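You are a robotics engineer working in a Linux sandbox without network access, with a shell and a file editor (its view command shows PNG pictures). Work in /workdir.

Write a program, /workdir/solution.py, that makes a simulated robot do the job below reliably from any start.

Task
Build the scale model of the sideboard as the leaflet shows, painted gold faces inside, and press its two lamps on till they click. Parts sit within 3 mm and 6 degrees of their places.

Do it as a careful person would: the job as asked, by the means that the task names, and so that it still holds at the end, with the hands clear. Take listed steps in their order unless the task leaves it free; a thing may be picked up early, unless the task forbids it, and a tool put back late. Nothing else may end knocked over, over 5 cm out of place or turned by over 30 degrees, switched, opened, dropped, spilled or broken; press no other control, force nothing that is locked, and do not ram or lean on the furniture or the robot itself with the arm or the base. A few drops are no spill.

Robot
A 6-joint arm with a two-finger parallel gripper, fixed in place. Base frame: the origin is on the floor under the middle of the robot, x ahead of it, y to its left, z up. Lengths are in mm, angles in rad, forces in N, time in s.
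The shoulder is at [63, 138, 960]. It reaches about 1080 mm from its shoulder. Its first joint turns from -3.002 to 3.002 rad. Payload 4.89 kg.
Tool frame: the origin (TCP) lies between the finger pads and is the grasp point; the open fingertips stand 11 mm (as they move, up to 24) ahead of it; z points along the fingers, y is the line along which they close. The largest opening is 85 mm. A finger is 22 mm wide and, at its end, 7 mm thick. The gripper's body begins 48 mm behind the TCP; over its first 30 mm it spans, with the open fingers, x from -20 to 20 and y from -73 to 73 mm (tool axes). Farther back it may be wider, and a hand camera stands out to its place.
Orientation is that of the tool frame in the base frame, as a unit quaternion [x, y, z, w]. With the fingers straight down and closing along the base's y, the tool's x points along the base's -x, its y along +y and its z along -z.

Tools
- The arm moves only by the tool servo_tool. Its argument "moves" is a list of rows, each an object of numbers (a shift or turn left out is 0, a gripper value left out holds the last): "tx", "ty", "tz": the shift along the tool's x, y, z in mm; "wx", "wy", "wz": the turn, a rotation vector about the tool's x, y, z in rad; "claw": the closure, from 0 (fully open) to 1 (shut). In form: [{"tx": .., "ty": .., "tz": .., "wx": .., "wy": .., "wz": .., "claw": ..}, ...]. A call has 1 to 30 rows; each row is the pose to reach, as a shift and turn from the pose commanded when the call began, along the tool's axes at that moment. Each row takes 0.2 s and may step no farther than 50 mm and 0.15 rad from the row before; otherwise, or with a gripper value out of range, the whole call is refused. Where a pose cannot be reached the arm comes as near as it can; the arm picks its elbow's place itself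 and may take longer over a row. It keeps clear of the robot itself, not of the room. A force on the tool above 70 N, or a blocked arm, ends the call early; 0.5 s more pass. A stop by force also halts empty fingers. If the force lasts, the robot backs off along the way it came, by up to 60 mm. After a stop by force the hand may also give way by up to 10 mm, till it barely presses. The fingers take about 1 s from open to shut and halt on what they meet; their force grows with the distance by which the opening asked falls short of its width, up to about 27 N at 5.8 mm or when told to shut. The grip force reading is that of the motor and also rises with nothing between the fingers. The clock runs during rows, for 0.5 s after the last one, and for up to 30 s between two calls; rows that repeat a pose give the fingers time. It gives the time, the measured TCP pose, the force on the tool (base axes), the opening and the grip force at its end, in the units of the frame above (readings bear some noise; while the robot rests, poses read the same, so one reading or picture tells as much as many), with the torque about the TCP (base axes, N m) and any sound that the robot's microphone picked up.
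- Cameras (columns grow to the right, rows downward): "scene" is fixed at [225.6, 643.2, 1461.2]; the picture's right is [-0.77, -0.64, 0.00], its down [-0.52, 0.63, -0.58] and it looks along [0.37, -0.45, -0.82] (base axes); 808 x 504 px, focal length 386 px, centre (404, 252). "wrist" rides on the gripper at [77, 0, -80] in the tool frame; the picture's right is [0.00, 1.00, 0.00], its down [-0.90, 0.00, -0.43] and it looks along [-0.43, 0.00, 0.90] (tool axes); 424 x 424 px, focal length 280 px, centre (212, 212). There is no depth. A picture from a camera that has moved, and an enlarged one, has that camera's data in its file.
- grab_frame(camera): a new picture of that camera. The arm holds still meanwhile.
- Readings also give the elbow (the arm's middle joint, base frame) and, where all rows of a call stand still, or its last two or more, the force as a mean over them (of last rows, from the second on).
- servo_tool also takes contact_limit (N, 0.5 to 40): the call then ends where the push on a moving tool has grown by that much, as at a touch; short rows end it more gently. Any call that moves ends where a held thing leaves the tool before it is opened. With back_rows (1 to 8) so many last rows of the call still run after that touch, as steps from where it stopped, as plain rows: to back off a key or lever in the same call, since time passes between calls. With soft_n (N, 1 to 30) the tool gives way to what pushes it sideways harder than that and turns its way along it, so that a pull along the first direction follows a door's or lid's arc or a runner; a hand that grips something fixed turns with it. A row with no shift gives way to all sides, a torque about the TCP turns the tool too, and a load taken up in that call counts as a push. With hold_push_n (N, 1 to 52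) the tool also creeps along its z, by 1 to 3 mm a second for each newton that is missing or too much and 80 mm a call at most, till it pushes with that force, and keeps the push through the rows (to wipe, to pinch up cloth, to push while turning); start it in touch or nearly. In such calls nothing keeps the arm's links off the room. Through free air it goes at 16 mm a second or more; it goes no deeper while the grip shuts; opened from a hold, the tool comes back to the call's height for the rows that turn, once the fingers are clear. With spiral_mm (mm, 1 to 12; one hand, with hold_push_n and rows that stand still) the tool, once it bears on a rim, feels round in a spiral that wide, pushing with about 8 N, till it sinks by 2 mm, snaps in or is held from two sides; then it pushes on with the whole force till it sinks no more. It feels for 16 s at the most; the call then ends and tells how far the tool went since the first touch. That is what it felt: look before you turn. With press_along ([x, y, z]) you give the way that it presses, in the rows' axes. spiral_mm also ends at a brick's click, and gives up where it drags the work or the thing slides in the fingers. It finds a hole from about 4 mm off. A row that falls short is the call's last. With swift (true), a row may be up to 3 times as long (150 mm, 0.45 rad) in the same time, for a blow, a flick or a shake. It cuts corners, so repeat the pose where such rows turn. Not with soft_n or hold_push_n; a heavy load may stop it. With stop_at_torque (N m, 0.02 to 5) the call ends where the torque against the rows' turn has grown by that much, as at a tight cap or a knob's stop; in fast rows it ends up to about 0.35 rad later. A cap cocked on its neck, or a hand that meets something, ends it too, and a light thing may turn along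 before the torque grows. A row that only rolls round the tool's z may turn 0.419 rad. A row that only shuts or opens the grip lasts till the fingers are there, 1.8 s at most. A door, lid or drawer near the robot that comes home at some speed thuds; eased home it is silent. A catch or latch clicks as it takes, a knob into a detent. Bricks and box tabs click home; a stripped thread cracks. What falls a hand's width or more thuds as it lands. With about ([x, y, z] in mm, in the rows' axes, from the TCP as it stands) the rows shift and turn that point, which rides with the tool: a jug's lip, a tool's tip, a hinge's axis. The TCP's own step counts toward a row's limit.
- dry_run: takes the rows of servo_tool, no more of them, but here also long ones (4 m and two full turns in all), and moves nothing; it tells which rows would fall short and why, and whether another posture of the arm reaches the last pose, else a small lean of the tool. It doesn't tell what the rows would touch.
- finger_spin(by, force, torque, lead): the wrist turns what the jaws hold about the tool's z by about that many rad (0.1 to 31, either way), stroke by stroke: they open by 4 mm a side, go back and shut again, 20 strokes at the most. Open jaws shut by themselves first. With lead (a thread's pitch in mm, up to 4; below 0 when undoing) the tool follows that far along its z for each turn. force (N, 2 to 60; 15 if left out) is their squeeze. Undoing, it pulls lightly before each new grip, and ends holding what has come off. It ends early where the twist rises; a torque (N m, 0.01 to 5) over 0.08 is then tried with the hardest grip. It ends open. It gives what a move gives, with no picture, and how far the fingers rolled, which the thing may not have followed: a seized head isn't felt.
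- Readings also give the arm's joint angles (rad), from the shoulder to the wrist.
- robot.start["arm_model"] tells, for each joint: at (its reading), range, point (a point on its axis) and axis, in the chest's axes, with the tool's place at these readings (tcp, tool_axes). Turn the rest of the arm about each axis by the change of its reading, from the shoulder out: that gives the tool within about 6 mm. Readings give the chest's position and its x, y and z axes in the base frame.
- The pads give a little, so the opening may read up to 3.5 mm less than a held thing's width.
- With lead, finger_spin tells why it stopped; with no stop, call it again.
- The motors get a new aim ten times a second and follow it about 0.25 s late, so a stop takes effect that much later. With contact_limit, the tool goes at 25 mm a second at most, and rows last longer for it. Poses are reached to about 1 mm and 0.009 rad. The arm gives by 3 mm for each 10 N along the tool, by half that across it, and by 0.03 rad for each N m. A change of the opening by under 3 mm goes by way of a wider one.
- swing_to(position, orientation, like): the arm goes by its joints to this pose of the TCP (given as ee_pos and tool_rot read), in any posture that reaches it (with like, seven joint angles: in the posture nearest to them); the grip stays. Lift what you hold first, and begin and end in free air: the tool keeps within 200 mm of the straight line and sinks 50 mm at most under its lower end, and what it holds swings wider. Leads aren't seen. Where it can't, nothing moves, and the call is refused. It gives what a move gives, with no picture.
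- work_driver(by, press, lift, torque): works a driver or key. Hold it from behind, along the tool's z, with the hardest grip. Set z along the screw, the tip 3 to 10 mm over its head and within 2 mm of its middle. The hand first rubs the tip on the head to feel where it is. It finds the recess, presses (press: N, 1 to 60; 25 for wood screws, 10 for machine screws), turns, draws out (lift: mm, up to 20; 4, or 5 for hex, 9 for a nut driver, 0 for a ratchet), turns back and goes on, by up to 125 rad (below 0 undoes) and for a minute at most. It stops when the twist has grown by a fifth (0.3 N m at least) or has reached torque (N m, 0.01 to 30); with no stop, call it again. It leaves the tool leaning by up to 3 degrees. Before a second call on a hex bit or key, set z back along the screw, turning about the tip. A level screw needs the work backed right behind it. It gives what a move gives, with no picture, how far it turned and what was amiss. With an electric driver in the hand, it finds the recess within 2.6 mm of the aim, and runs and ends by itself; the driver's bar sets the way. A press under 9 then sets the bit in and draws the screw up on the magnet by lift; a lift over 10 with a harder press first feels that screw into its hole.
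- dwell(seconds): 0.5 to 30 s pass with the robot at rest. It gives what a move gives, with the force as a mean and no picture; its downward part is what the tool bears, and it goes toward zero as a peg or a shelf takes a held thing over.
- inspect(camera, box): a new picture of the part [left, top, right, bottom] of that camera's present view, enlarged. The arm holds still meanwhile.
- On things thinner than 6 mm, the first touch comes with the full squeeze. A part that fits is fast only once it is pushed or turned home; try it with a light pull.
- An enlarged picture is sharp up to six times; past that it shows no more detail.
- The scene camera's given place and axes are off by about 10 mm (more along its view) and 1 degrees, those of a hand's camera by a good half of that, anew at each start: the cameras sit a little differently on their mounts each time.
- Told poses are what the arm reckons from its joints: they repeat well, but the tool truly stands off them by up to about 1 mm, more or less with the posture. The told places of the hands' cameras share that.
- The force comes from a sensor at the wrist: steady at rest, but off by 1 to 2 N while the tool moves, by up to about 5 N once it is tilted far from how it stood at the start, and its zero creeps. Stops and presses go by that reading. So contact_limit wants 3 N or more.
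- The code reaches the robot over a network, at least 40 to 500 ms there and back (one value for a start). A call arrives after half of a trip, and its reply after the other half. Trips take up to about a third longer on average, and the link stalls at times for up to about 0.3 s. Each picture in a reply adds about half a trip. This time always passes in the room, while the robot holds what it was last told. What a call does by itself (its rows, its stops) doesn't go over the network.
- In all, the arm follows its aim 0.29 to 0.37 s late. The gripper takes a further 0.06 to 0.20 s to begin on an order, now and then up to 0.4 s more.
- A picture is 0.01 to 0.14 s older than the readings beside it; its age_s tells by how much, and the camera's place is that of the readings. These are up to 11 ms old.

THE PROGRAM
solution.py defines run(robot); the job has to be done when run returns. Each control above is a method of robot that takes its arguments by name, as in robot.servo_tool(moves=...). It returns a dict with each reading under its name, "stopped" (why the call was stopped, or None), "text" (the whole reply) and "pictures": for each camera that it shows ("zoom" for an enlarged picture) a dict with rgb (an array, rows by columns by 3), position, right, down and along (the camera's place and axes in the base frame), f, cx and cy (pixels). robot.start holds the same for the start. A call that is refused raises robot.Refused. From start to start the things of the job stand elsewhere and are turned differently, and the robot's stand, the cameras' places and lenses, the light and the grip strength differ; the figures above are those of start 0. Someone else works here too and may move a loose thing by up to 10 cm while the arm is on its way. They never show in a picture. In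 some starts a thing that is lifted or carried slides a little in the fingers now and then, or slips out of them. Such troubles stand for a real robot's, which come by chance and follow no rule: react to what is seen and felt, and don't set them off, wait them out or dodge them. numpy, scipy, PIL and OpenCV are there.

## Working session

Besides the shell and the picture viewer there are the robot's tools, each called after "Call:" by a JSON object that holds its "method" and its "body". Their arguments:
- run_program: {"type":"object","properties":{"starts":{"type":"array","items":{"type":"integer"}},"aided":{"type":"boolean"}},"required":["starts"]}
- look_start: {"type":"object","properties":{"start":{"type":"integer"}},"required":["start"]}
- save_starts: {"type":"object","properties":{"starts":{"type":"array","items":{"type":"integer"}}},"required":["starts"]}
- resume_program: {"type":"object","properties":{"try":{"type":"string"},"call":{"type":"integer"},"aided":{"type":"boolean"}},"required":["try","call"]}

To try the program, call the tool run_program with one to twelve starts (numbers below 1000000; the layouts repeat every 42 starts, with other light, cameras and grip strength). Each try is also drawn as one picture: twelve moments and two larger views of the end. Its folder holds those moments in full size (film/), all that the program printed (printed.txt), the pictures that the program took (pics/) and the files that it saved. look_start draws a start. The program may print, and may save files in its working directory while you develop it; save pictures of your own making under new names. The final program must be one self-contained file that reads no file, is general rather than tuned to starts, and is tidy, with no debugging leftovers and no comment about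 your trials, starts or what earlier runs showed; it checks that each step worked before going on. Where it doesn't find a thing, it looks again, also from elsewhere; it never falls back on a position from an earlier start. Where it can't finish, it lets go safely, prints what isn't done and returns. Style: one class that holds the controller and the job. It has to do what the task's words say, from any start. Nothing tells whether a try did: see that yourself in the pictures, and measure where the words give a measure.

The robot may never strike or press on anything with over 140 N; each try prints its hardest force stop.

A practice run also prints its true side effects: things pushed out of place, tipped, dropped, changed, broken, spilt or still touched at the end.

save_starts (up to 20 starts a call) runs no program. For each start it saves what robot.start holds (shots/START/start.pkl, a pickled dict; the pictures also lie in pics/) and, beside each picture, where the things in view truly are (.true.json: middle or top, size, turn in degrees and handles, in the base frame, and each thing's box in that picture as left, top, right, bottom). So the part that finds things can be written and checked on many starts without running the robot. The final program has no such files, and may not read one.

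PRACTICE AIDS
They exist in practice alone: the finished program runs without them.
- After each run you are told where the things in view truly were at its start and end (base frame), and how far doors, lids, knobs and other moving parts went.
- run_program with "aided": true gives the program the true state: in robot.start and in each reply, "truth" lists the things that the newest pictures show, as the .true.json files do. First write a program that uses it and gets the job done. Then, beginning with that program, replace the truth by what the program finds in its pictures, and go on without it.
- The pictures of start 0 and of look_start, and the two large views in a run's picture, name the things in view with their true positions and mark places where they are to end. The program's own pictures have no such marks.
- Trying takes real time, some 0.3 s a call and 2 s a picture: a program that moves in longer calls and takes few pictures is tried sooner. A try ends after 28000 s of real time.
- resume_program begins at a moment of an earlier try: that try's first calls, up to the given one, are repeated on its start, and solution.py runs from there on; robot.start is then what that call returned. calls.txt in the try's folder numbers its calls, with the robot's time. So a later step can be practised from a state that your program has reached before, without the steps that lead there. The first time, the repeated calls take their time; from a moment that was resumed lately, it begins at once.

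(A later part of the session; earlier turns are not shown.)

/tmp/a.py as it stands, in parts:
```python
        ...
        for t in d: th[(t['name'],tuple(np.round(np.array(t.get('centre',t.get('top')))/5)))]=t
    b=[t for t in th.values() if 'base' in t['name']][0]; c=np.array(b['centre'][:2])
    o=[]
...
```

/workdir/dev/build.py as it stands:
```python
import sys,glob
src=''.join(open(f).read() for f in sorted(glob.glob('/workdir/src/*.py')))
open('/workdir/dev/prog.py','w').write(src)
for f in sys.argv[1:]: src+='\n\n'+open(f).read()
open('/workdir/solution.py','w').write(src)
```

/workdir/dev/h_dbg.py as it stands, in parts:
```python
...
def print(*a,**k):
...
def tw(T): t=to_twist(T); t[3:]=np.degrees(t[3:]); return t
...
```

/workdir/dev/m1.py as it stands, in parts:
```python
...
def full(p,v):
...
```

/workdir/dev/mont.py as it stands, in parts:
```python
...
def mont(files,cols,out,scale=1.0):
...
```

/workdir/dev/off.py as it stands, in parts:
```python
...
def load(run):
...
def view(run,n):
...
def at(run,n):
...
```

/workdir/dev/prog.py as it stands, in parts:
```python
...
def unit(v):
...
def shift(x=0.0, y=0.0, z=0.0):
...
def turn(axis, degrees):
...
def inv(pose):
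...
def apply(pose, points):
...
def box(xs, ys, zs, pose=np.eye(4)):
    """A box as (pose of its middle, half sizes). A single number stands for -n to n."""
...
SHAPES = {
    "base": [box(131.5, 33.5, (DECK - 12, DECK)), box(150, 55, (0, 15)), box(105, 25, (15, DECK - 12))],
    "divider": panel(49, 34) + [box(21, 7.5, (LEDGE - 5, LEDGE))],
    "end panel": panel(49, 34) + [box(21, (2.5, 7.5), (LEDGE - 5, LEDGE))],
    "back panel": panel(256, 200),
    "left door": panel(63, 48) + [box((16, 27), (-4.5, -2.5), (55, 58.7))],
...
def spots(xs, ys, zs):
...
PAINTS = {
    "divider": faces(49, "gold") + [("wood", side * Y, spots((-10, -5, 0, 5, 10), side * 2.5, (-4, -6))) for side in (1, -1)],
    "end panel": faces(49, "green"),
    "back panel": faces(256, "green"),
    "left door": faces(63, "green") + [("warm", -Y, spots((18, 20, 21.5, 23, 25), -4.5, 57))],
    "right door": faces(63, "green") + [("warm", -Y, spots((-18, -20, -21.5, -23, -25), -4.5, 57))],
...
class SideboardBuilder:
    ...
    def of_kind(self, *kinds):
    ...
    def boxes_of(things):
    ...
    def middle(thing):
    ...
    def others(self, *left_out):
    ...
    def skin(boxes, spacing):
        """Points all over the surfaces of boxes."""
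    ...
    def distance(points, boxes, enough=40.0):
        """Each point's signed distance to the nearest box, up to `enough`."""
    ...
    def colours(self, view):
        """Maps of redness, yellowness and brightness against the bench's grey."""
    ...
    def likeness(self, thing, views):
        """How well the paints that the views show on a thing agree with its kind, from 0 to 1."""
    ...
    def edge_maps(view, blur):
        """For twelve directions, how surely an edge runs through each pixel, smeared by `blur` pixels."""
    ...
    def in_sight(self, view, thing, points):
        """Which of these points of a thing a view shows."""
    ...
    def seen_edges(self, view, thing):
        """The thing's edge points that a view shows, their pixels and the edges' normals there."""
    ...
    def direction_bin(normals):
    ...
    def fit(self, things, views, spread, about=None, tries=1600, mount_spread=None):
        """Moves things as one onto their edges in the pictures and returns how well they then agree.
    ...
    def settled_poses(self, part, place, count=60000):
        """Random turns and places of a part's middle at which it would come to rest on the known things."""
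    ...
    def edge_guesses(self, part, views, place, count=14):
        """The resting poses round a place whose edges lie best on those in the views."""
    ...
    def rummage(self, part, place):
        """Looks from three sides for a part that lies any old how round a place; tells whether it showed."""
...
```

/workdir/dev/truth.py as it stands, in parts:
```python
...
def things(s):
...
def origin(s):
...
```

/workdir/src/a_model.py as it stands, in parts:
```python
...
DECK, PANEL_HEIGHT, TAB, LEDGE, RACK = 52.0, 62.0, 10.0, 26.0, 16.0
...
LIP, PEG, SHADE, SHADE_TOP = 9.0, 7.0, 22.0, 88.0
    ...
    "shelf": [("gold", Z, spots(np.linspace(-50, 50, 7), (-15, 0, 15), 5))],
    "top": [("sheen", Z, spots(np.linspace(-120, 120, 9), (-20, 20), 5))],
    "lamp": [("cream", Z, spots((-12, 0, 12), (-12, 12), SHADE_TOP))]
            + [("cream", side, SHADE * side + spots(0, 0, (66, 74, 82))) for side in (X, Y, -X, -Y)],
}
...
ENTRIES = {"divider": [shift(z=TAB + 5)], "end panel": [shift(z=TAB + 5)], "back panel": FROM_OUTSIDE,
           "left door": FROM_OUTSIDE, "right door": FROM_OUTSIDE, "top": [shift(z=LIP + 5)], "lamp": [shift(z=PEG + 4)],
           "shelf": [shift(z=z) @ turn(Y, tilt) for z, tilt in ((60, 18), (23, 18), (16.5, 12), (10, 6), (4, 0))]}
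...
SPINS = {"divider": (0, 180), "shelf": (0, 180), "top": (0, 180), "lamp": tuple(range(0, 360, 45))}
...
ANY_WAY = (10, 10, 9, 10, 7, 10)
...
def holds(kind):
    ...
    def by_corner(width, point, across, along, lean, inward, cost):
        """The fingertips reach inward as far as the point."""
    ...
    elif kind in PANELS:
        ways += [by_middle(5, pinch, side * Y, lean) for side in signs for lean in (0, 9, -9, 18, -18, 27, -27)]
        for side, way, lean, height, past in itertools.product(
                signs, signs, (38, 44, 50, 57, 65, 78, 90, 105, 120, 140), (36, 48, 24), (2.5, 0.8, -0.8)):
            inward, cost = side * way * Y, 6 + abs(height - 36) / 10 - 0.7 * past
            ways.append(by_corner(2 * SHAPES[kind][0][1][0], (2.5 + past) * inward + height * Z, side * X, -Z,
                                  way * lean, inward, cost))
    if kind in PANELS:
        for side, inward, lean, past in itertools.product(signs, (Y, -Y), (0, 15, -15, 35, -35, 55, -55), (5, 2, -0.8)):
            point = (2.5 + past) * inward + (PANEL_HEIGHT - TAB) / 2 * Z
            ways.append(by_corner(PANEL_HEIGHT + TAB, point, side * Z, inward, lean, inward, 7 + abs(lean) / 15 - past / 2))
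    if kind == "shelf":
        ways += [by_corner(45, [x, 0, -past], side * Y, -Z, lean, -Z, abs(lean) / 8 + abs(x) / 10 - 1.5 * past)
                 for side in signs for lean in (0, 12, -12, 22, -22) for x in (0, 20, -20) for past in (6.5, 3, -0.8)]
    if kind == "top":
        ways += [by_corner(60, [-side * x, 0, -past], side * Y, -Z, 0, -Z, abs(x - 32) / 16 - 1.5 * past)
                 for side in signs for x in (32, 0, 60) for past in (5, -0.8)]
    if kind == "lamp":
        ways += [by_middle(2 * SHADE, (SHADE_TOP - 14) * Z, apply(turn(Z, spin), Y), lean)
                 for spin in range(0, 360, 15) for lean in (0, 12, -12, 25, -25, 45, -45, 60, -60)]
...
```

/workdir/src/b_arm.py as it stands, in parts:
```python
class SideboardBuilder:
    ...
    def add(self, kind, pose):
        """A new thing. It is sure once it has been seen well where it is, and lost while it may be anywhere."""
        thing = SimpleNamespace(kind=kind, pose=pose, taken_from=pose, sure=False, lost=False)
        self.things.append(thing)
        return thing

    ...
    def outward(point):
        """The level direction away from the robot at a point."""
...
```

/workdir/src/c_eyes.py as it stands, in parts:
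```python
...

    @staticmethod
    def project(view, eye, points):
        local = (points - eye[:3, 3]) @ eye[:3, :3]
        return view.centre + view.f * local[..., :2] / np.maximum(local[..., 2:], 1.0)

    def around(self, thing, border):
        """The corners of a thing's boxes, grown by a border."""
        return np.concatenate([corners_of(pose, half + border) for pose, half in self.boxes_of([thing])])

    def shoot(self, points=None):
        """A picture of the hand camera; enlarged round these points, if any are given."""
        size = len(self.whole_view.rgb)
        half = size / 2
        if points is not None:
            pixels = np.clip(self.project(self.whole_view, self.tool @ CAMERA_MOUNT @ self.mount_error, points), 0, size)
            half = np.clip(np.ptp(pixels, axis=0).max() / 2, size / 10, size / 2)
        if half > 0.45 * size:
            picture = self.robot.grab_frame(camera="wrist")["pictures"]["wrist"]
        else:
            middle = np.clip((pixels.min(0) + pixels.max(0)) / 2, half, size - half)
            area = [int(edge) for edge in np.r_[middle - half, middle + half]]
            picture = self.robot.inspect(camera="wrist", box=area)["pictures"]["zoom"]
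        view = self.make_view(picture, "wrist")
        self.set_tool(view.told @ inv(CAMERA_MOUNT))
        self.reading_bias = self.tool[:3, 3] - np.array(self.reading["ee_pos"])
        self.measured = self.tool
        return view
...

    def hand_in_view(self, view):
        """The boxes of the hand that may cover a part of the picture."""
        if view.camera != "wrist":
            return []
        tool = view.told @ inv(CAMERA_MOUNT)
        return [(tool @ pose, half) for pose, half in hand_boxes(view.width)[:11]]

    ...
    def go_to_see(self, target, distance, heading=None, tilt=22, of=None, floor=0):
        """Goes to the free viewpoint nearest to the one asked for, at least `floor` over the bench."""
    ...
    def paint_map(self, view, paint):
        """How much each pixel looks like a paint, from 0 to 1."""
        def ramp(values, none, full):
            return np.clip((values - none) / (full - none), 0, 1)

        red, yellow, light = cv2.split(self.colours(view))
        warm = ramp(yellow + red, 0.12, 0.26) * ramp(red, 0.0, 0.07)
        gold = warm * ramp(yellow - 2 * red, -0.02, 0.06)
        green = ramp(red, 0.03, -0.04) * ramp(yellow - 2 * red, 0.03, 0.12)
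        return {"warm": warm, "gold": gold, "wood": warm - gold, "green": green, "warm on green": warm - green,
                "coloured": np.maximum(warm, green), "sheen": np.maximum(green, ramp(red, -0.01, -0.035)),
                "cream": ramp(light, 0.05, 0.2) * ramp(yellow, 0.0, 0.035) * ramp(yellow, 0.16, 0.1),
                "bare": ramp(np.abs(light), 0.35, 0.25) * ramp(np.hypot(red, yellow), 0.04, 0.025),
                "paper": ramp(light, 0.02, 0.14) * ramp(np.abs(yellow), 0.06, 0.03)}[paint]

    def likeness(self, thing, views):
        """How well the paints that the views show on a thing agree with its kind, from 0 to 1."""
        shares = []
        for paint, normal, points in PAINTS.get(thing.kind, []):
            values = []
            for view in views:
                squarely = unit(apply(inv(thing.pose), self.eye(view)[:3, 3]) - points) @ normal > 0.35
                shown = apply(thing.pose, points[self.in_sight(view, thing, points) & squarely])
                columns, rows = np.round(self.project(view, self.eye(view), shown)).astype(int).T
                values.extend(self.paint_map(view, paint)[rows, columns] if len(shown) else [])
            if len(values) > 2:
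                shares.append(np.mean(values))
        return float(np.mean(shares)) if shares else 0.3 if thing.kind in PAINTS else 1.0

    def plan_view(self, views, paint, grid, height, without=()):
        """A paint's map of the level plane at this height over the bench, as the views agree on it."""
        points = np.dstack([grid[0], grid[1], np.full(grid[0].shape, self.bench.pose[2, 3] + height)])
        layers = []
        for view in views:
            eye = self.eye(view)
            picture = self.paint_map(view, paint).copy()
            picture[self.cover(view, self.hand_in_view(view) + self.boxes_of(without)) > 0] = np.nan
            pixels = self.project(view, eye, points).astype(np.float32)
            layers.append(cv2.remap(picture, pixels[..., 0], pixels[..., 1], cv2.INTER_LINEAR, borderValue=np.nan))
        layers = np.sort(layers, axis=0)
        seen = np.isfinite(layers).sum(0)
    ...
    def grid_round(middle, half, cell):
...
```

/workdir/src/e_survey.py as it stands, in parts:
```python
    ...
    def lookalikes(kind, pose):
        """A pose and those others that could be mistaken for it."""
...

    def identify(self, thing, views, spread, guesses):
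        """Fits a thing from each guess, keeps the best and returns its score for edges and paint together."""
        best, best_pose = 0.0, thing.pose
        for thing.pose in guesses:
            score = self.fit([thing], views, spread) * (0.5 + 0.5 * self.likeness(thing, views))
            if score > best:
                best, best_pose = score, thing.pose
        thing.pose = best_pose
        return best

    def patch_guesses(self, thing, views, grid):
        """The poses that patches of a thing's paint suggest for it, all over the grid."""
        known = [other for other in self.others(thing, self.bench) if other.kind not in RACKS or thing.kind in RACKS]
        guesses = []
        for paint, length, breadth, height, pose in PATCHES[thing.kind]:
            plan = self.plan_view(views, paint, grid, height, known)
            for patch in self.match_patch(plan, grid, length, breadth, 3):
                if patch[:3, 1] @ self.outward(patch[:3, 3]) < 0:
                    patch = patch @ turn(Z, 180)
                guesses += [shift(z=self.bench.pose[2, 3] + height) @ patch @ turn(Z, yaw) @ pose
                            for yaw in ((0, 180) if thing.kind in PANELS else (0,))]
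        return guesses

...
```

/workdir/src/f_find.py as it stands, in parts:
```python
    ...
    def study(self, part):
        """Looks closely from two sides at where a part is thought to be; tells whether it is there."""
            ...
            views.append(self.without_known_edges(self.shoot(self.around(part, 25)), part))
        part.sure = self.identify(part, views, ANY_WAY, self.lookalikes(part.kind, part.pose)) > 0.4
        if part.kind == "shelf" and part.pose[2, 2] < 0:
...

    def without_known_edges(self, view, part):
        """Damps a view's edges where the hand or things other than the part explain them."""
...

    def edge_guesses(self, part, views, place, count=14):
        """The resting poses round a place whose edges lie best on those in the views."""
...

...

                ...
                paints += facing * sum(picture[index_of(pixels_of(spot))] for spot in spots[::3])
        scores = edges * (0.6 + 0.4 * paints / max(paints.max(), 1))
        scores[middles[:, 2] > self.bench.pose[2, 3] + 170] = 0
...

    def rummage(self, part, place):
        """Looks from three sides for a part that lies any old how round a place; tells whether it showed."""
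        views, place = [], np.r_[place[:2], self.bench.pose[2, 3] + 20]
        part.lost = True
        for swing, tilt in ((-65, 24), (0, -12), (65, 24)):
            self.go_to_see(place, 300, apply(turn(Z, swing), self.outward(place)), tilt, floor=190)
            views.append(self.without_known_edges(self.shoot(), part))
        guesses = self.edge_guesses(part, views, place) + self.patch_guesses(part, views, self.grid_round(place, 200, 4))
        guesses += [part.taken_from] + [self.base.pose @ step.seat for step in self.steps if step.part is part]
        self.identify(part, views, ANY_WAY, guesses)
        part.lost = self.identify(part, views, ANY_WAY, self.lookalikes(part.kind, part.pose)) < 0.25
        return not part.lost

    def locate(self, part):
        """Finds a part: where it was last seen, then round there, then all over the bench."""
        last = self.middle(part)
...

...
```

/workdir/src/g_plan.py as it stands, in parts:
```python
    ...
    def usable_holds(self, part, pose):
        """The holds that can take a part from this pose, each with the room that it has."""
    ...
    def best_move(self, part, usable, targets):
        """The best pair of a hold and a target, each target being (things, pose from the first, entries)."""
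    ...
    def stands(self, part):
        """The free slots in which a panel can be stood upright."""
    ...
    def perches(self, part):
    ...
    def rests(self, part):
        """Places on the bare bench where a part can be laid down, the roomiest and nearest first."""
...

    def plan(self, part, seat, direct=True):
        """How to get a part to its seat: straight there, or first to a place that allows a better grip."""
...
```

```bash
cd /workdir; sed -i "s/    b=\[t for t in th.values() if 'base' in t\['name'\]\]\[0\]; c=/    b=[t for t in th.values() if 'base' in t['name']]\n    if not b: continue\n    b=b[0]; c=/" /tmp/a.py; python3 /tmp/a.py; ls shots/1 shots/1/*; sed -n 1,25p dev/truth.py | cut -c1-200
```

```text
0 [640. 414.] div(164,81,7;269) top(75,-151,11;0) (-216,-137) (-204,-57)
3 [569. 343.] div(257,204,7;74) top(-6,-161,11;2) (-254,-108) (-223,158)
6 [640. 484.] div(163,-143,7;171) top(-35,-122,11;8) (-296,-118) (-259,164)
7 [499. 484.] div(210,155,7;102) top(37,-134,11;350) (-204,-126) (-390,-87)
9 [605. 237.] div(260,-142,7;305) top(-13,-126,11;355) (-322,-91) (-271,313)
10 [569. 484.] div(267,161,7;169) top(36,-144,11;190) (-315,-161) (-149,-125)
13 [605. 449.] div(188,-21,11;12) top(29,-144,11;189) (-165,-101) (-187,184)
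14 [675. 449.] div(409,88,7;189) top(1,-135,11;173) (-465,-13) (-270,-164)
16 [534. 520.] div(34,83,18;24) top(31,-122,11;354) (-162,-112) (-395,178)
19 [569. 414.] div(170,171,7;244) top(-73,-139,11;160) (-293,-131) (-315,-21)
shots/1/start.pkl

shots/1:
pics
start.pkl

shots/1/pics:
000_scene.json
000_scene.png
000_scene.true.json
000_wrist.json
000_wrist.png
000_wrist.true.json
import json,pickle,numpy as np
U=np.array([1,-1,0])/2**.5; V=np.array([1,1,0])/2**.5; Z=np.array([0,0,1.])
def things(s):
    d=json.load(open(f'/workdir/shots/{s%42}/pics/000_scene.true.json'))['things']
    for t in json.load(open(f'/workdir/shots/{s%42}/pics/000_wrist.true.json'))['things']:
        if not any(t['centre']==q['centre'] for q in d): d.append(t)
    return d
def origin(s):
    lp=[t for t in things(s) if t['name']=='long model panel'][0]
    o=np.array(lp['centre'])-130*V; o[2]=740; return o
def start(s): return pickle.load(open(f'/workdir/shots/{s}/start.pkl','rb'))
LEAF={6:(815,752,-45),0:(804,630,-42),2:(824,560,-45),4:(847,609,-51),5:(826,515,-54),9:(860,434,-33),12:(892,675,-34),13:(855,679,-49),16:(802,688,-60),18:(795,814,-41),19:(713,725,-58)}
import glob
from types import SimpleNamespace
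def data(s):
    d=pickle.load(open(glob.glob(f'/workdir/runs/01[12]_start{s}/data.pkl')[0],'rb'))
    for v in d['high']+d['cal']: v.rgb=v.rgb.astype(np.float32)
    return d
```

```bash
cd /workdir; cat > /tmp/a.py <<'E'
import sys; sys.path.insert(0,'/workdir/dev')
import truth as T,numpy as np
for s in (1,2,4,5,8,11,12,15,17,18):
    try: c=T.origin(s)
    except Exception: print(s,'?'); continue
    o=[]
    for k in ('divider','top','lamp'):
        for t in T.things(s):
            if k in t['name']:
                p=np.array(t['centre'])-c; o.append(f"{k[:3]}({p@T.U:.0f},{p@T.V:.0f},{p[2]:.0f};{(t['yaw']+45)%360:.0f})" if k!='lamp' else f"({p@T.U:.0f},{p@T.V:.0f})")
    print(s,c[:2].round(),*o)
E
python3 /tmp/a.py
```

```text
1 [640. 343.] div(220,-166,7;72) top(23,-154,11;6) (-291,155) (-383,-38)
2 [534. 378.] div(177,68,18;81) top(-37,-153,11;358) (-235,-26) (-168,181)
4 [605. 378.] div(9,196,7;190) top(-57,-130,11;3) (-281,-144) (-444,-110)
5 [534. 378.] div(408,23,8;244) top(35,-140,11;5) (-419,161) (-293,-46)
8 [498. 484.] div(412,48,7;310) top(-64,-132,11;349) (-260,283) (-352,-127)
11 [675. 449.] div(245,-173,7;133) top(-53,-132,11;16) (-416,-53) (-390,163)
12 [605. 520.] div(415,-22,8;234) top(-30,-142,11;344) (-195,198) (-378,-161)
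15 [534. 449.] div(368,-139,8;135) top(-108,-111,11;356) (-341,246) (-341,-149)
17 [640. 343.] div(421,-83,7;77) top(-13,-113,11;5) (-284,210) (-226,-105)
18 [605. 520.] div(-9,179,7;282) top(37,-131,11;12) (-191,-105) (-427,105)
```

```bash
cd /workdir; grep -n -A12 "LOST.*door" runs/022_start8/detail.txt | cut -c1-170 | tail -16; ls runs/022_start8 | grep -i door | tail -8; grep -n "study" runs/023_start7/detail.txt | cut -c1-150
```

```text
212- pre v151 0.76 [-264.6 -11.3 3.1 -2.9 88.4]
213- pre v152 0.76 [-264.4 -11.4 3.1 -2.9 88.4]
--
249: LOST #520 left door w5 at [32. -36. 69.]
250-the left door slipped out of the fingers; trying again
251- id left door (0.77, 0.3) (0.81, 0.3) (0.82, 0.3) (0.89, 0.3)
252- rummage v182 left door True 0.58 [-11. 43.6 21.2 0.6 11.8] true-est [34.3 -81.8 15.2] tilt 22/12
253- id left door (0.77, 0.3) (0.78, 0.3)
254- study v184 left door True 0.51 [-10.8 36. 12.2 179.5 7.6] true-est [-38.1 80.5 10.3] tilt 22/8
255- base v185 0.63 [0. -0. -0.]
256- seated shelf v185 True [0.63, 0.86] [1.7 -0.8 0.3] true-est [-0.4 -0.9 0.8] tilt 0/0 t 1154.8
257- base v186 0.59 [-0.1 0. 0.]
258- seated shelf v186 True [0.59, 0.84] [1.4 -0.9 0.4] true-est [-0.5 -0.1 1.9] tilt 0/0 t 1157.3
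259-left door #539 None
260-the fingers cannot get at the left door; trying again
261-left door #540 None
v173_aimleftdoor.jpg
v174_checkleftdoor.jpg
v175_preleftdoor.jpg
v176_preleftdoor.jpg
v177_aimleftdoor.jpg
v178_aimleftdoor.jpg
v182_rumleftdoor.jpg
v184_studyleftdoor.jpg
2: study v20 divider True 0.76 [185.2 150.2 11.4 101.9 98.1] true-est [-0.4 -0.6 0.3] tilt 98/98
4: study v22 divider True 0.42 [185.3 157. 6.3 101.1 96.1] true-est [-0.9 3.4 -2.] tilt 98/96
7: study v24 divider True 0.69 [186. 141.8 12. 98.8 98.2] true-est [0.2 -1.2 0.1] tilt 98/98
10: study v26 divider False 0.38 [185.3 151. 3.7 93.9 95.4] true-est [-2.5 5.4 -3.3] tilt 98/95
```

```bash
cd /workdir; cat > /tmp/a.py <<'E'
import sys; sys.path.insert(0,'/workdir/dev')
from off import *
from mont import mont
ims=[cv2.resize(np.clip(view('022_start8',n).rgb[...,::-1],0,255).astype(np.uint8),None,fx=1,fy=1) for n in (180,181,182)]
mont(ims,3,'/tmp/m.png')
E
python3 /tmp/a.py
```

```text
(no output)
```

View /tmp/m.png

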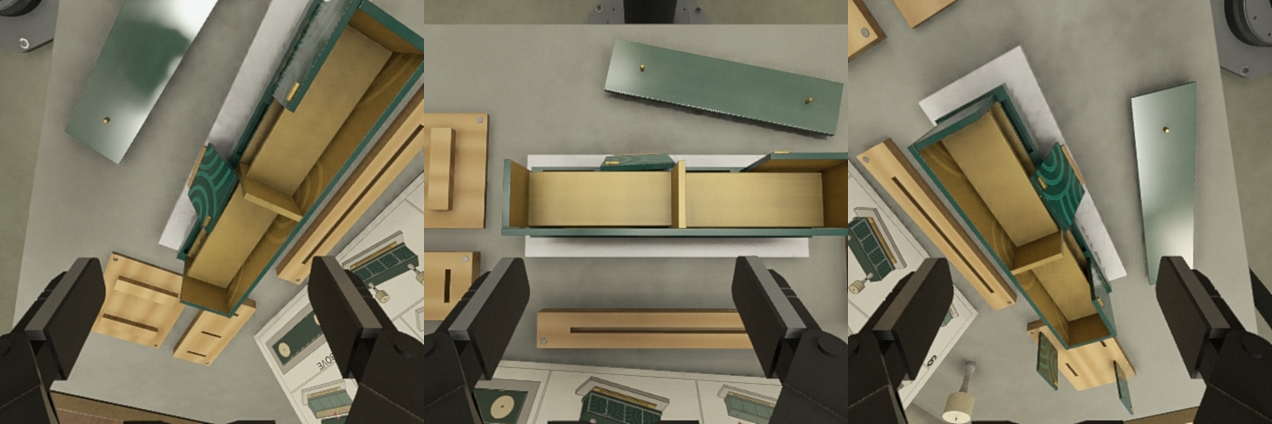

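```bash
cd /workdir; python3 - <<'E'
import re
p='src/e_survey.py'; s=open(p).read()
s=s.replace('''    def identify(self, thing, views, spread, guesses):
        """Fits a thing from each guess, keeps the best and returns its score for edges and paint together."""
        best, best_pose = 0.0, thing.pose
        for thing.pose in guesses:
            score = self.fit([thing], views, spread) * (0.5 + 0.5 * self.likeness(thing, views))
''','''    def plausibility(self, thing, views):
        """1 for a part in plain sight that rests on something; less if it is hidden, floats or sinks in."""
        if thing.kind not in PAINTS:
            return 1.0
        boxes, shape = self.boxes_of(self.others(thing)), SHAPES[thing.kind]
        sunk, afloat = (self.distance(apply(thing.pose, self.skin(some, 5)), boxes).min() for some in (shape[:1], shape))
        shown = np.mean([len(self.seen_edges(view, thing)[0]) for view in views])
        return min(1.0, np.sqrt(shown / 150)) / (1 + (max(-sunk - 2, afloat - 3, 0) / 4) ** 2)

    def identify(self, thing, views, spread, guesses):
        """Fits a thing from each guess, keeps the best and returns its score for edges, paint and place together."""
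        best, best_pose = 0.0, thing.pose
        for thing.pose in guesses:
            score = self.fit([thing], views, spread, tries=4800) * (0.5 + 0.5 * self.likeness(thing, views))
            score *= self.plausibility(thing, views)
''')
open(p,'w').write(s)
E
python3 dev/build.py
cat > dev/t10.py <<'E'
# replays every logged rummage offline
import sys,re,glob,time; sys.path.insert(0,'/workdir/dev')
from off import *
NAME={'divider':'divider','end panel':'end panel','back panel':'long','left door':'left-hand','right door':'right-hand','shelf':'shelf','top':'top','lamp':'lamp'}
MID={'divider':(0,0,26),'end panel':(0,2.5,26),'back panel':(0,0,26),'left door':(0,-1,26),'right door':(0,-1,26),'shelf':(0,0,2.5),'top':(0,0,1.5),'lamp':(0,0,44.5)}
def terr(b,p):
    c=apply(p.pose,MID[p.kind]); ts=[t for t in b.truth if NAME[p.kind] in t['name']]
    if not ts: return 'not in view'
    t=min(ts,key=lambda t:np.linalg.norm(np.array(t['centre'])-c))
    return f"err {np.linalg.norm(np.array(t['centre'])-c):.1f} tilt {t.get('tilt')}/{np.degrees(np.arccos(min(1,p.pose[2,2]))):.0f}"
def events(pats):
    for pat in pats:
        for d in sorted(glob.glob(f'/workdir/runs/{pat}')):
            for m in re.finditer(r'rummage v(\d+) ([a-z ]+) (True|False) ([\d.]+)',open(d+'/detail.txt').read()): yield d.split('/')[-1],int(m[1]),m[2],m[4]
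def redo(run,n,kind):
    b,v=at(run,n); p=[t for t in b.of_kind(kind) if t.lost][-1]; vs=[view(run,k) for k in (n-2,n-1,n)]
    eye=b.eye(vs[1]); ray=(eye@turn(X,8))[:3,2]; place=eye[:3,3]+ray*(760-eye[2,3])/ray[2]
    it=iter(vs); b.go_to_see=lambda *a,**k:None; b.shoot=lambda *a:next(it)
    _i=b.identify; sc=[]
    def ident(*a): sc.append(_i(*a)); return sc[-1]
    b.identify=ident; b.rummage(p,place); return b,p,vs,sc
if __name__=='__main__':
    for run,n,kind,old in events(sys.argv[1:]):
        t=time.time(); b,p,vs,sc=redo(run,n,kind)
        print(run,n,kind,'old',old,'new %.2f'%sc[-1],'lk %.2f pl %.2f'%(b.likeness(p,vs),b.plausibility(p,vs)),terr(b,p),'%.0fs'%(time.time()-t),flush=True)
E
python3 dev/t10.py '022_*'
```

```text
022_start7 27 divider old 0.68 new 0.68 lk 1.00 pl 1.00 err 1.3 tilt 98/98 9s
022_start7 44 divider old 0.69 new 0.69 lk 1.00 pl 1.00 err 0.2 tilt 98/97 8s
022_start7 59 divider old 0.66 new 0.66 lk 0.98 pl 1.00 err 0.9 tilt 98/98 9s
022_start8 31 divider old 0.68 new 0.68 lk 0.97 pl 1.00 err 1.3 tilt 98/96 9s
022_start8 74 shelf old 0.74 new 0.74 lk 1.00 pl 1.00 err 1.1 tilt 159/21 7s
022_start8 81 shelf old 0.70 new 0.70 lk 1.00 pl 1.00 err 1.3 tilt 161/18 7s
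022_start8 88 shelf old 0.67 new 0.68 lk 1.00 pl 1.00 err 1.0 tilt 167/13 7s
022_start8 95 shelf old 0.73 new 0.73 lk 1.00 pl 1.00 err 1.9 tilt 174/5 8s
022_start8 102 shelf old 0.73 new 0.73 lk 1.00 pl 1.00 err 2.2 tilt 175/5 8s
022_start8 110 shelf old 0.71 new 0.71 lk 1.00 pl 1.00 err 2.2 tilt 175/5 8s
022_start8 118 shelf old 0.76 new 0.76 lk 1.00 pl 1.00 err 1.2 tilt 10/11 8s
022_start8 146 left door old 0.71 new 0.71 lk 1.00 pl 1.00 err 1.6 tilt 88/88 9s
022_start8 182 left door old 0.58 new 0.44 lk 0.30 pl 0.92 err 97.2 tilt 22/170 8s
022_start9 32 end panel old 0.69 new 0.69 lk 1.00 pl 1.00 err 1.7 tilt 97/98 9s
022_start9 54 end panel old 0.47 new 0.48 lk 1.00 pl 1.00 err 1.4 tilt 90/90 9s
022_start9 88 shelf old 0.84 new 0.84 lk 1.00 pl 1.00 err 1.7 tilt 0/1 7s
022_start9 95 shelf old 0.74 new 0.75 lk 1.00 pl 1.00 err 1.9 tilt 0/1 7s
022_start9 102 shelf old 0.76 new 0.76 lk 1.00 pl 1.00 err 2.1 tilt 0/1 7s
022_start9 109 shelf old 0.74 new 0.74 lk 1.00 pl 1.00 err 1.2 tilt 0/1 7s
022_start9 117 shelf old 0.79 new 0.79 lk 1.00 pl 1.00 err 1.6 tilt 0/1 8s
022_start9 143 left door old 0.66 new 0.66 lk 1.00 pl 1.00 err 1.3 tilt 105/105 9s
022_start9 179 left door old 0.62 new 0.62 lk 1.00 pl 1.00 err 1.0 tilt 90/91 9s
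022_start9 234 lamp old 0.61 new 0.61 lk 0.50 pl 1.00 err 1.4 tilt 0/0 7s
```

```bash
cd /workdir; cat > /tmp/a.py <<'E'
import sys; sys.path.insert(0,'/workdir/dev')
from t10 import *
from mont import mont
run,n,kind='022_start8',182,'left door'
b,p,vs,sc=redo(run,n,kind)
t=[t for t in b.truth if 'left-hand' in t['name']]; print([(q['centre'],q['yaw'],q.get('tilt')) for q in t])
c=np.array(max(t,key=lambda q:q.get('tilt',0))['centre'],float)
eye=b.eye(vs[1]); ray=(eye@turn(X,8))[:3,2]; place=eye[:3,3]+ray*(760-eye[2,3])/ray[2]
g=b.edge_guesses(p,vs,place,60)
print([int(np.linalg.norm(apply(q,MID[kind])-c)) for q in g])
best=None
for tilt in (-22,22):
  for spin in (0,180):
    p.pose=shift(*c)@b.base.pose@inv(shift(*b.base.pose[:3,3]))@turn(X,tilt)@turn(Z,spin)@shift(0,1,-26)
    s=b.fit([p],vs,(3,3,3,5,5,15),tries=4800); print(tilt,spin,s,b.likeness(p,vs),b.plausibility(p,vs),terr(b,p))
    if tilt==-22 and spin==0: best=p.pose
p.pose=best
mont([ov(b,v,[p]) for v in vs],3,'/tmp/m.png',0.6)
turns,mid=b.settled_poses(p,place)
cm=b.middle(p); near=np.linalg.norm(mid-cm,axis=1)<12; print(near.sum(), np.sort(np.abs(turns[near][:,:,1]@p.pose[:3,1]))[::-1][:10])
print(tw(inv(b.base.pose)@p.pose))
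E
python3 /tmp/a.py
```

```text
[([410.0, 532.0, 818.0], -45.0, 0), ([492.0, 433.0, 790.0], -42.0, 22)]
[120, 82, 117, 86, 86, 124, 88, 80, 84, 87, 86, 95, 81, 105, 89, 85, 72, 8, 91, 81, 83, 83, 103, 13, 87, 66, 86, 75, 26, 114, 95, 110, 80, 120, 103, 138, 89, 93, 67, 5, 98, 104, 97, 110, 92, 86, 126, 81, 103, 101, 124, 112, 114, 98, 64, 89, 140, 117, 87, 114]
-22 0 0.0 0.3 0.0 err 413.5 tilt 0/22
-22 180 0.0 0.3 0.0 err 413.5 tilt 0/22
22 0 0.0 0.3 0.0 err 413.5 tilt 0/22
22 180 0.0 0.3 0.0 err 413.5 tilt 0/22
0 []
[-458.3  161.7   26.1  -22.     0.    -0. ]
```

View /tmp/m.png

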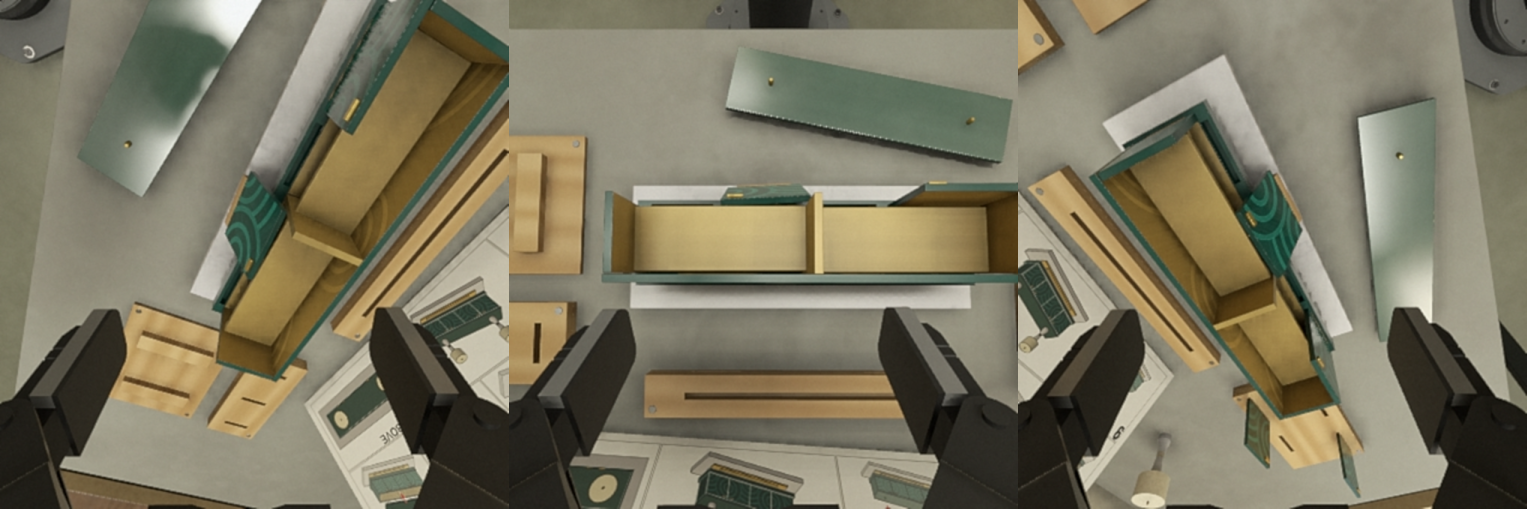

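```bash
cd /workdir; python3 - <<'E'
p='src/c_eyes.py'; s=open(p).read()
old=s[s.index('    @staticmethod\n    def hidden('):s.index('    def hand_in_view')]
new='''    @staticmethod
    def free_way(origin, points, boxes, slack):
        """The share of the way from the origin to each point that runs clear of the boxes, shrunk by the slack."""
        share = np.ones(len(points))
        for pose, half in boxes:
            start = (origin - pose[:3, 3]) @ pose[:3, :3]
            way = (points - origin) @ pose[:3, :3]
            way[np.abs(way) < 1e-9] = 1e-9
            a, b = (slack - half - start) / way, (half - slack - start) / way
            enter, leave = np.minimum(a, b).max(1), np.maximum(a, b).min(1)
            share = np.where((enter < leave) & (leave > 0), np.minimum(share, enter), share)
        return share

    def hidden(self, origin, points, boxes, slack):
        """Which points lie in or behind a box, seen from the origin."""
        return self.free_way(origin, points, boxes, slack) < 1

    def range_map(self, view, boxes):
        """For each pixel, how far it is from the camera to the nearest box."""
        eye, size = self.eye(view), len(view.rgb)
        pixels = spots(np.arange(0.5, size, 2), np.arange(0.5, size, 2), 0)[:, 1::-1]
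        rays = unit(np.column_stack([pixels - view.centre, np.full(len(pixels), view.f)]))
        ranges = 2000 * self.free_way(eye[:3, 3], apply(eye, 2000 * rays), boxes, 1.0)
        return cv2.resize(ranges.reshape(int(np.sqrt(len(ranges))), -1), (size, size), interpolation=cv2.INTER_NEAREST)

'''
s=s.replace(old,new)
s=s.replace("return float(np.mean(shares)) if shares else 0.3 if thing.kind in PAINTS else 1.0","return float(np.mean(shares)) if shares else float(thing.kind not in PAINTS)")
open(p,'w').write(s)

p='src/f_find.py'; s=open(p).read()
old=s[s.index('        for view in views:\n            def pixels_of'):s.index('        scores = edges * (0.6')]
new='''        for view in views:
            eye, maps = self.eye(view), np.sqrt(self.edge_maps(view, 2.8))
            ranges = self.range_map(view, self.boxes_of(self.others(part)) + self.hand_in_view(view))

            def sight(point):
                """Where each pose puts a point in the picture, and whether it shows there."""
                world = turns @ (point - centre) + middles
                pixels = self.project(view, eye, world)
                index = tuple(np.clip(np.round(pixels), 0, len(view.rgb) - 1).astype(int).T[::-1])
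                return pixels, index, np.linalg.norm(world - eye[:3, 3], axis=1) < ranges[index] + 3

            for point, direction in zip(points, directions):
                pixels, index, shown = sight(point)
                normals = (sight(point + direction)[0] - pixels)[:, ::-1] * [-1, 1]
                edges += shown * maps[(*index, self.direction_bin(normals))]
            for paint, normal, marks in PAINTS[part.kind]:
                picture = self.paint_map(view, paint)
                facing = np.clip(2 * (turns @ normal * unit(eye[:3, 3] - middles)).sum(1), 0, 1)
                paints += facing * sum(shown * picture[index] for _, index, shown in map(sight, marks[::3]))
'''
s=s.replace(old,new)
open(p,'w').write(s)
E
python3 dev/build.py
cat > /tmp/a.py <<'E'
import sys; sys.path.insert(0,'/workdir/dev')
from t10 import *
from mont import mont
run,n,kind='022_start8',182,'left door'
b,p,vs,sc=redo(run,n,kind); print(sc,terr(b,p))
t=[t for t in b.truth if 'left-hand' in t['name']]
c=np.array(max(t,key=lambda q:q.get('tilt',0))['centre'],float)
eye=b.eye(vs[1]); ray=(eye@turn(X,8))[:3,2]; place=eye[:3,3]+ray*(760-eye[2,3])/ray[2]
g=b.edge_guesses(p,vs,place,30)
print([int(np.linalg.norm(apply(q,MID[kind])-c)) for q in g])
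R=b.base.pose.copy(); R[:3,3]=c
for tilt in (-22,):
  for spin in (0,180):
    p.pose=R@turn(X,tilt)@turn(Z,spin)@shift(0,1,-26)
    s=b.fit([p],vs,(3,3,3,5,5,15),tries=4800); print(tilt,spin,s,b.likeness(p,vs),b.plausibility(p,vs),terr(b,p))
E
python3 /tmp/a.py
```

```text
[np.float64(0.30995040882216773), np.float64(0.2998834713016767)] err 68.3 tilt 22/109
[120, 117, 124, 84, 105, 8, 72, 87, 75, 13, 26, 114, 66, 110, 120, 138, 67, 5, 98, 104, 110, 103, 112, 114, 140, 117, 114, 81, 129, 64]
-22 0 0.39919457655827373 0.9971449971199036 1.0 err 1.1 tilt 22/23
-22 180 0.408470040083829 0.0 1.0 err 2.9 tilt 22/23
```

```bash
cd /workdir; cat > /tmp/a.py <<'E'
import sys; sys.path.insert(0,'/workdir/dev')
from off import *
from mont import mont
ims=[]
for run in ('020_start0','020_start4','022_start7','022_start8','022_start9','021_start10'):
    try: b,v=at(run,16)
    except Exception as e: print(run,e); continue
    d=load(run); st=d['log'][min(18,len(d['log'])-1)]['n']; b,_=at(run,st)
    for p in b.of_kind('lamp'):
        top=[];side=[]
        for n in range(1,17):
            v=view(run,n); c=b.colours(v)
            for k,(paint,normal,points) in enumerate(PAINTS['lamp']):
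                sq=unit(apply(inv(p.pose),b.eye(v)[:3,3])-points)@normal>0.35
                sh=apply(p.pose,points[b.in_sight(v,p,points)&sq])
                if len(sh):
                    x,y=np.round(b.project(v,b.eye(v),sh)).astype(int).T; (side if k else top).extend(c[y,x])
        np.set_printoptions(precision=2)
        print(run,'top',np.percentile(top,[10,50,90],axis=0).T.ravel(),'side',np.percentile(side,[10,50,90],axis=0).T.ravel() if side else '')
E
python3 /tmp/a.py
```

```text
020_start0 top [0.01 0.02 0.02 0.04 0.04 0.05 0.26 0.28 0.31] side [ 0.06  0.07  0.07  0.14  0.16  0.16 -0.42 -0.41 -0.41]
020_start0 top [0.01 0.02 0.03 0.03 0.05 0.06 0.19 0.22 0.37] side [ 0.06  0.09  0.09  0.13  0.2   0.21 -0.35 -0.28 -0.23]
020_start4 top [0.01 0.02 0.02 0.02 0.04 0.05 0.27 0.29 0.42] side 
020_start4 top [0.02 0.02 0.02 0.04 0.05 0.05 0.27 0.28 0.3 ] side 
022_start7 top [0.01 0.02 0.02 0.04 0.05 0.05 0.25 0.27 0.33] side [ 0.07  0.08  0.08  0.13  0.16  0.18 -0.22 -0.17 -0.11]
022_start7 top [0.01 0.01 0.01 0.02 0.04 0.05 0.22 0.32 0.4 ] side [ 0.06  0.07  0.08  0.15  0.17  0.17 -0.36 -0.3  -0.25]
022_start8 top [0.01 0.02 0.02 0.03 0.04 0.05 0.25 0.27 0.32] side [ 0.07  0.07  0.07  0.16  0.16  0.16 -0.17 -0.16 -0.14]
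022_start8 top [0.02 0.02 0.02 0.04 0.04 0.05 0.14 0.3  0.33] side [ 0.03  0.06  0.07  0.05  0.13  0.15 -0.48 -0.01  0.06]
022_start9 top [0.01 0.02 0.02 0.02 0.06 0.07 0.22 0.26 0.42] side [ 0.07  0.07  0.07  0.15  0.15  0.16 -0.21 -0.2  -0.19]
022_start9 top [0.02 0.02 0.02 0.05 0.05 0.06 0.27 0.28 0.35] side [ 0.03  0.06  0.07  0.06  0.12  0.13 -0.24 -0.06  0.06]
021_start10 list index out of range
```

```bash
cd /workdir; python3 - <<'E'
def sub(p,old,new,cnt=1):
    s=open(p).read(); assert old in s,(p,old[:60]); open(p,'w').write(s.replace(old,new))
def between(p,a,b,new):
    s=open(p).read(); i=s.index(a); j=s.index(b,i) if b else len(s); open(p,'w').write(s[:i]+new+s[j:])
# model
between('src/a_model.py','        for side, inward, lean, past in itertools.product(signs, (Y, -Y)','    if kind == "shelf":','''        for side, face, lean, (tilt, past) in itertools.product(
                signs, signs, (0, 15, -15, 35, -35, 55, -55), ((0, 5), (0, 2), (0, -0.8), (8, 3.5))):
            point = (2.5 + past) * face * Y + (PANEL_HEIGHT - TAB) / 2 * Z
            across, inward = apply(turn(X, face * tilt), [side * Z, face * Y])
            cost = 7 + abs(lean) / 15 - past / 2 + tilt / 3
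            ways.append(by_corner(PANEL_HEIGHT + TAB, point, across, inward, lean, inward, cost))
''')
sub('src/a_model.py','''    "top": [("sheen", Z, spots(np.linspace(-120, 120, 9), (-20, 20), 5))],''','''    "top": [("sheen", Z, spots(np.linspace(-120, 120, 9), (-20, 20), 5)),
            ("warm", -Z, spots(np.linspace(-110, 110, 9), (-15, 15), -LIP))],''')
sub('src/a_model.py','''[("cream", side, SHADE''','''[("shaded cream", side, SHADE''')
between('src/c_eyes.py','        return {"warm": warm','    def likeness','''        cream = ramp(light, 0.05, 0.2) * ramp(yellow, 0.0, 0.035) * ramp(yellow, 0.16, 0.1)
        return {"warm": warm, "gold": gold, "wood": warm - gold, "green": green, "warm on green": warm - green,
                "coloured": np.maximum(warm, green), "sheen": np.maximum(green, ramp(red, -0.01, -0.035)),
                "cream": cream, "shaded cream": np.maximum(cream, warm * ramp(yellow, 0.28, 0.22)),
                "bare": ramp(np.abs(light), 0.35, 0.25) * ramp(np.hypot(red, yellow), 0.04, 0.025),
                "paper": ramp(light, 0.02, 0.14) * ramp(np.abs(yellow), 0.06, 0.03)}[paint]

''')
between('src/e_survey.py','    def identify(','    def patch_guesses','''    def rank(self, thing, views, spread, guesses):
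        """Fits a thing from each guess. Returns the scores for edges, paint and place with the poses, the best first."""
        ranking = [(0.0, thing.pose)]
        for thing.pose in guesses:
            score = self.fit([thing], views, spread, tries=4800) * (0.3 + 0.7 * self.likeness(thing, views))
            ranking.append((score * self.plausibility(thing, views), thing.pose))
        return sorted(ranking, key=lambda pair: -pair[0])

    def identify(self, thing, views, spread, guesses):
        """Gives a thing the best pose that these guesses lead to, and returns its score."""
        score, thing.pose = self.rank(thing, views, spread, guesses)[0]
        return score

''')
sub('src/e_survey.py','''        """1 for a part in plain sight that rests on something; less if it is hidden, floats or sinks in."""''','''        """1 for a part in plain sight that rests on something; less if it is hidden, floats, sinks in or was a dead end."""''')
sub('src/e_survey.py','''        return min(1.0, np.sqrt(shown / 150)) / (1 + (max(-sunk - 2, afloat - 3, 0) / 4) ** 2)''','''        tried = any(np.linalg.norm(self.middle(thing) - place) < 20 for place in thing.dead_ends)
        return min(1.0, np.sqrt(shown / 150)) / (1 + (max(-sunk - 2, afloat - 3, 0) / 4) ** 2 + 0.4 * tried)''')
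sub('src/b_arm.py','sure=False, lost=False)','sure=False, lost=False, dead_ends=[])')
between('src/f_find.py','    def rummage(','    def locate','''    def rummage(self, part, place):
        """Looks from four sides for a part that lies any old how round a place; tells whether it showed."""
        views, place = [], np.r_[place[:2], self.bench.pose[2, 3] + 20]
        part.lost = True
        for swing, tilt in ((-65, 24), (0, -12), (65, 24), (0, 35)):
            self.go_to_see(place, 300, apply(turn(Z, swing), self.outward(place)), tilt, floor=190)
            views.append(self.without_known_edges(self.shoot(), part))
        guesses = self.edge_guesses(part, views, place) + self.patch_guesses(part, views, self.grid_round(place, 200, 4))
        guesses += [part.taken_from] + [self.base.pose @ step.seat for step in self.steps if step.part is part]
        guesses = [pose for _, best in self.rank(part, views, ANY_WAY, guesses)[:6]
                   for pose in self.lookalikes(part.kind, best)]
        part.lost = self.identify(part, views, ANY_WAY, guesses) < 0.2
        return not part.lost

''')
sub('src/f_find.py','def edge_guesses(self, part, views, place, count=14)','def edge_guesses(self, part, views, place, count=24)')
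sub('src/f_find.py','scores = edges * (0.6 + 0.4 * paints / max(paints.max(), 1))','scores = edges * (0.4 + 0.6 * np.sqrt(paints / max(paints.max(), 1)))')
sub('src/f_find.py','''self.lookalikes(part.kind, part.pose)) > 0.4''','''2 * self.lookalikes(part.kind, part.pose)) > 0.36''')
# plan
between('src/g_plan.py','    def plan(',None,'''    @staticmethod
    @contextlib.contextmanager
    def imagined(part, pose):
        """Lets a part be at another pose for a while."""
        real, part.pose = part.pose, pose
        try:
            yield
        finally:
            part.pose = real

    def next_move(self, part, seat, direct=True):
        """The hold and the target that take a part to its seat, or else upright into a rack or onto a perch."""
        seats = [(self.built, seat @ turn(Z, spin), ENTRIES[part.kind]) for spin in SPINS.get(part.kind, (0,))]
        usable = self.usable_holds(part)
        steady = [(hold, room) for hold, room in usable if direct and hold.approach is hold.pose]
        return (self.best_move(part, steady, seats) or self.best_move(part, usable, self.stands(part))
                or self.best_move(part, usable, self.perches(part)))

    def detour(self, part, seat):
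        """The hold and the target that lay a part down where there is a next move for it."""
        usable = self.usable_holds(part)
        moves = filter(None, (self.best_move(part, usable, [target]) for target in self.rests(part))) if usable else []
        held, self.held = self.held, None
        try:
            for hold, target in itertools.islice(moves, 24):
                with self.imagined(part, self.bench.pose @ target[1]):
                    if self.next_move(part, seat):
                        return hold, target
            return None
        finally:
            self.held = held

    def plan(self, part, seat, direct=True):
        return self.next_move(part, seat, direct) or self.detour(part, seat)

''')
E
grep -n "usable_holds" src/*.py
```

```text
src/g_plan.py:24:    def usable_holds(self, part, pose):
src/g_plan.py:82:        usable = self.usable_holds(part)
src/g_plan.py:89:        usable = self.usable_holds(part)
```

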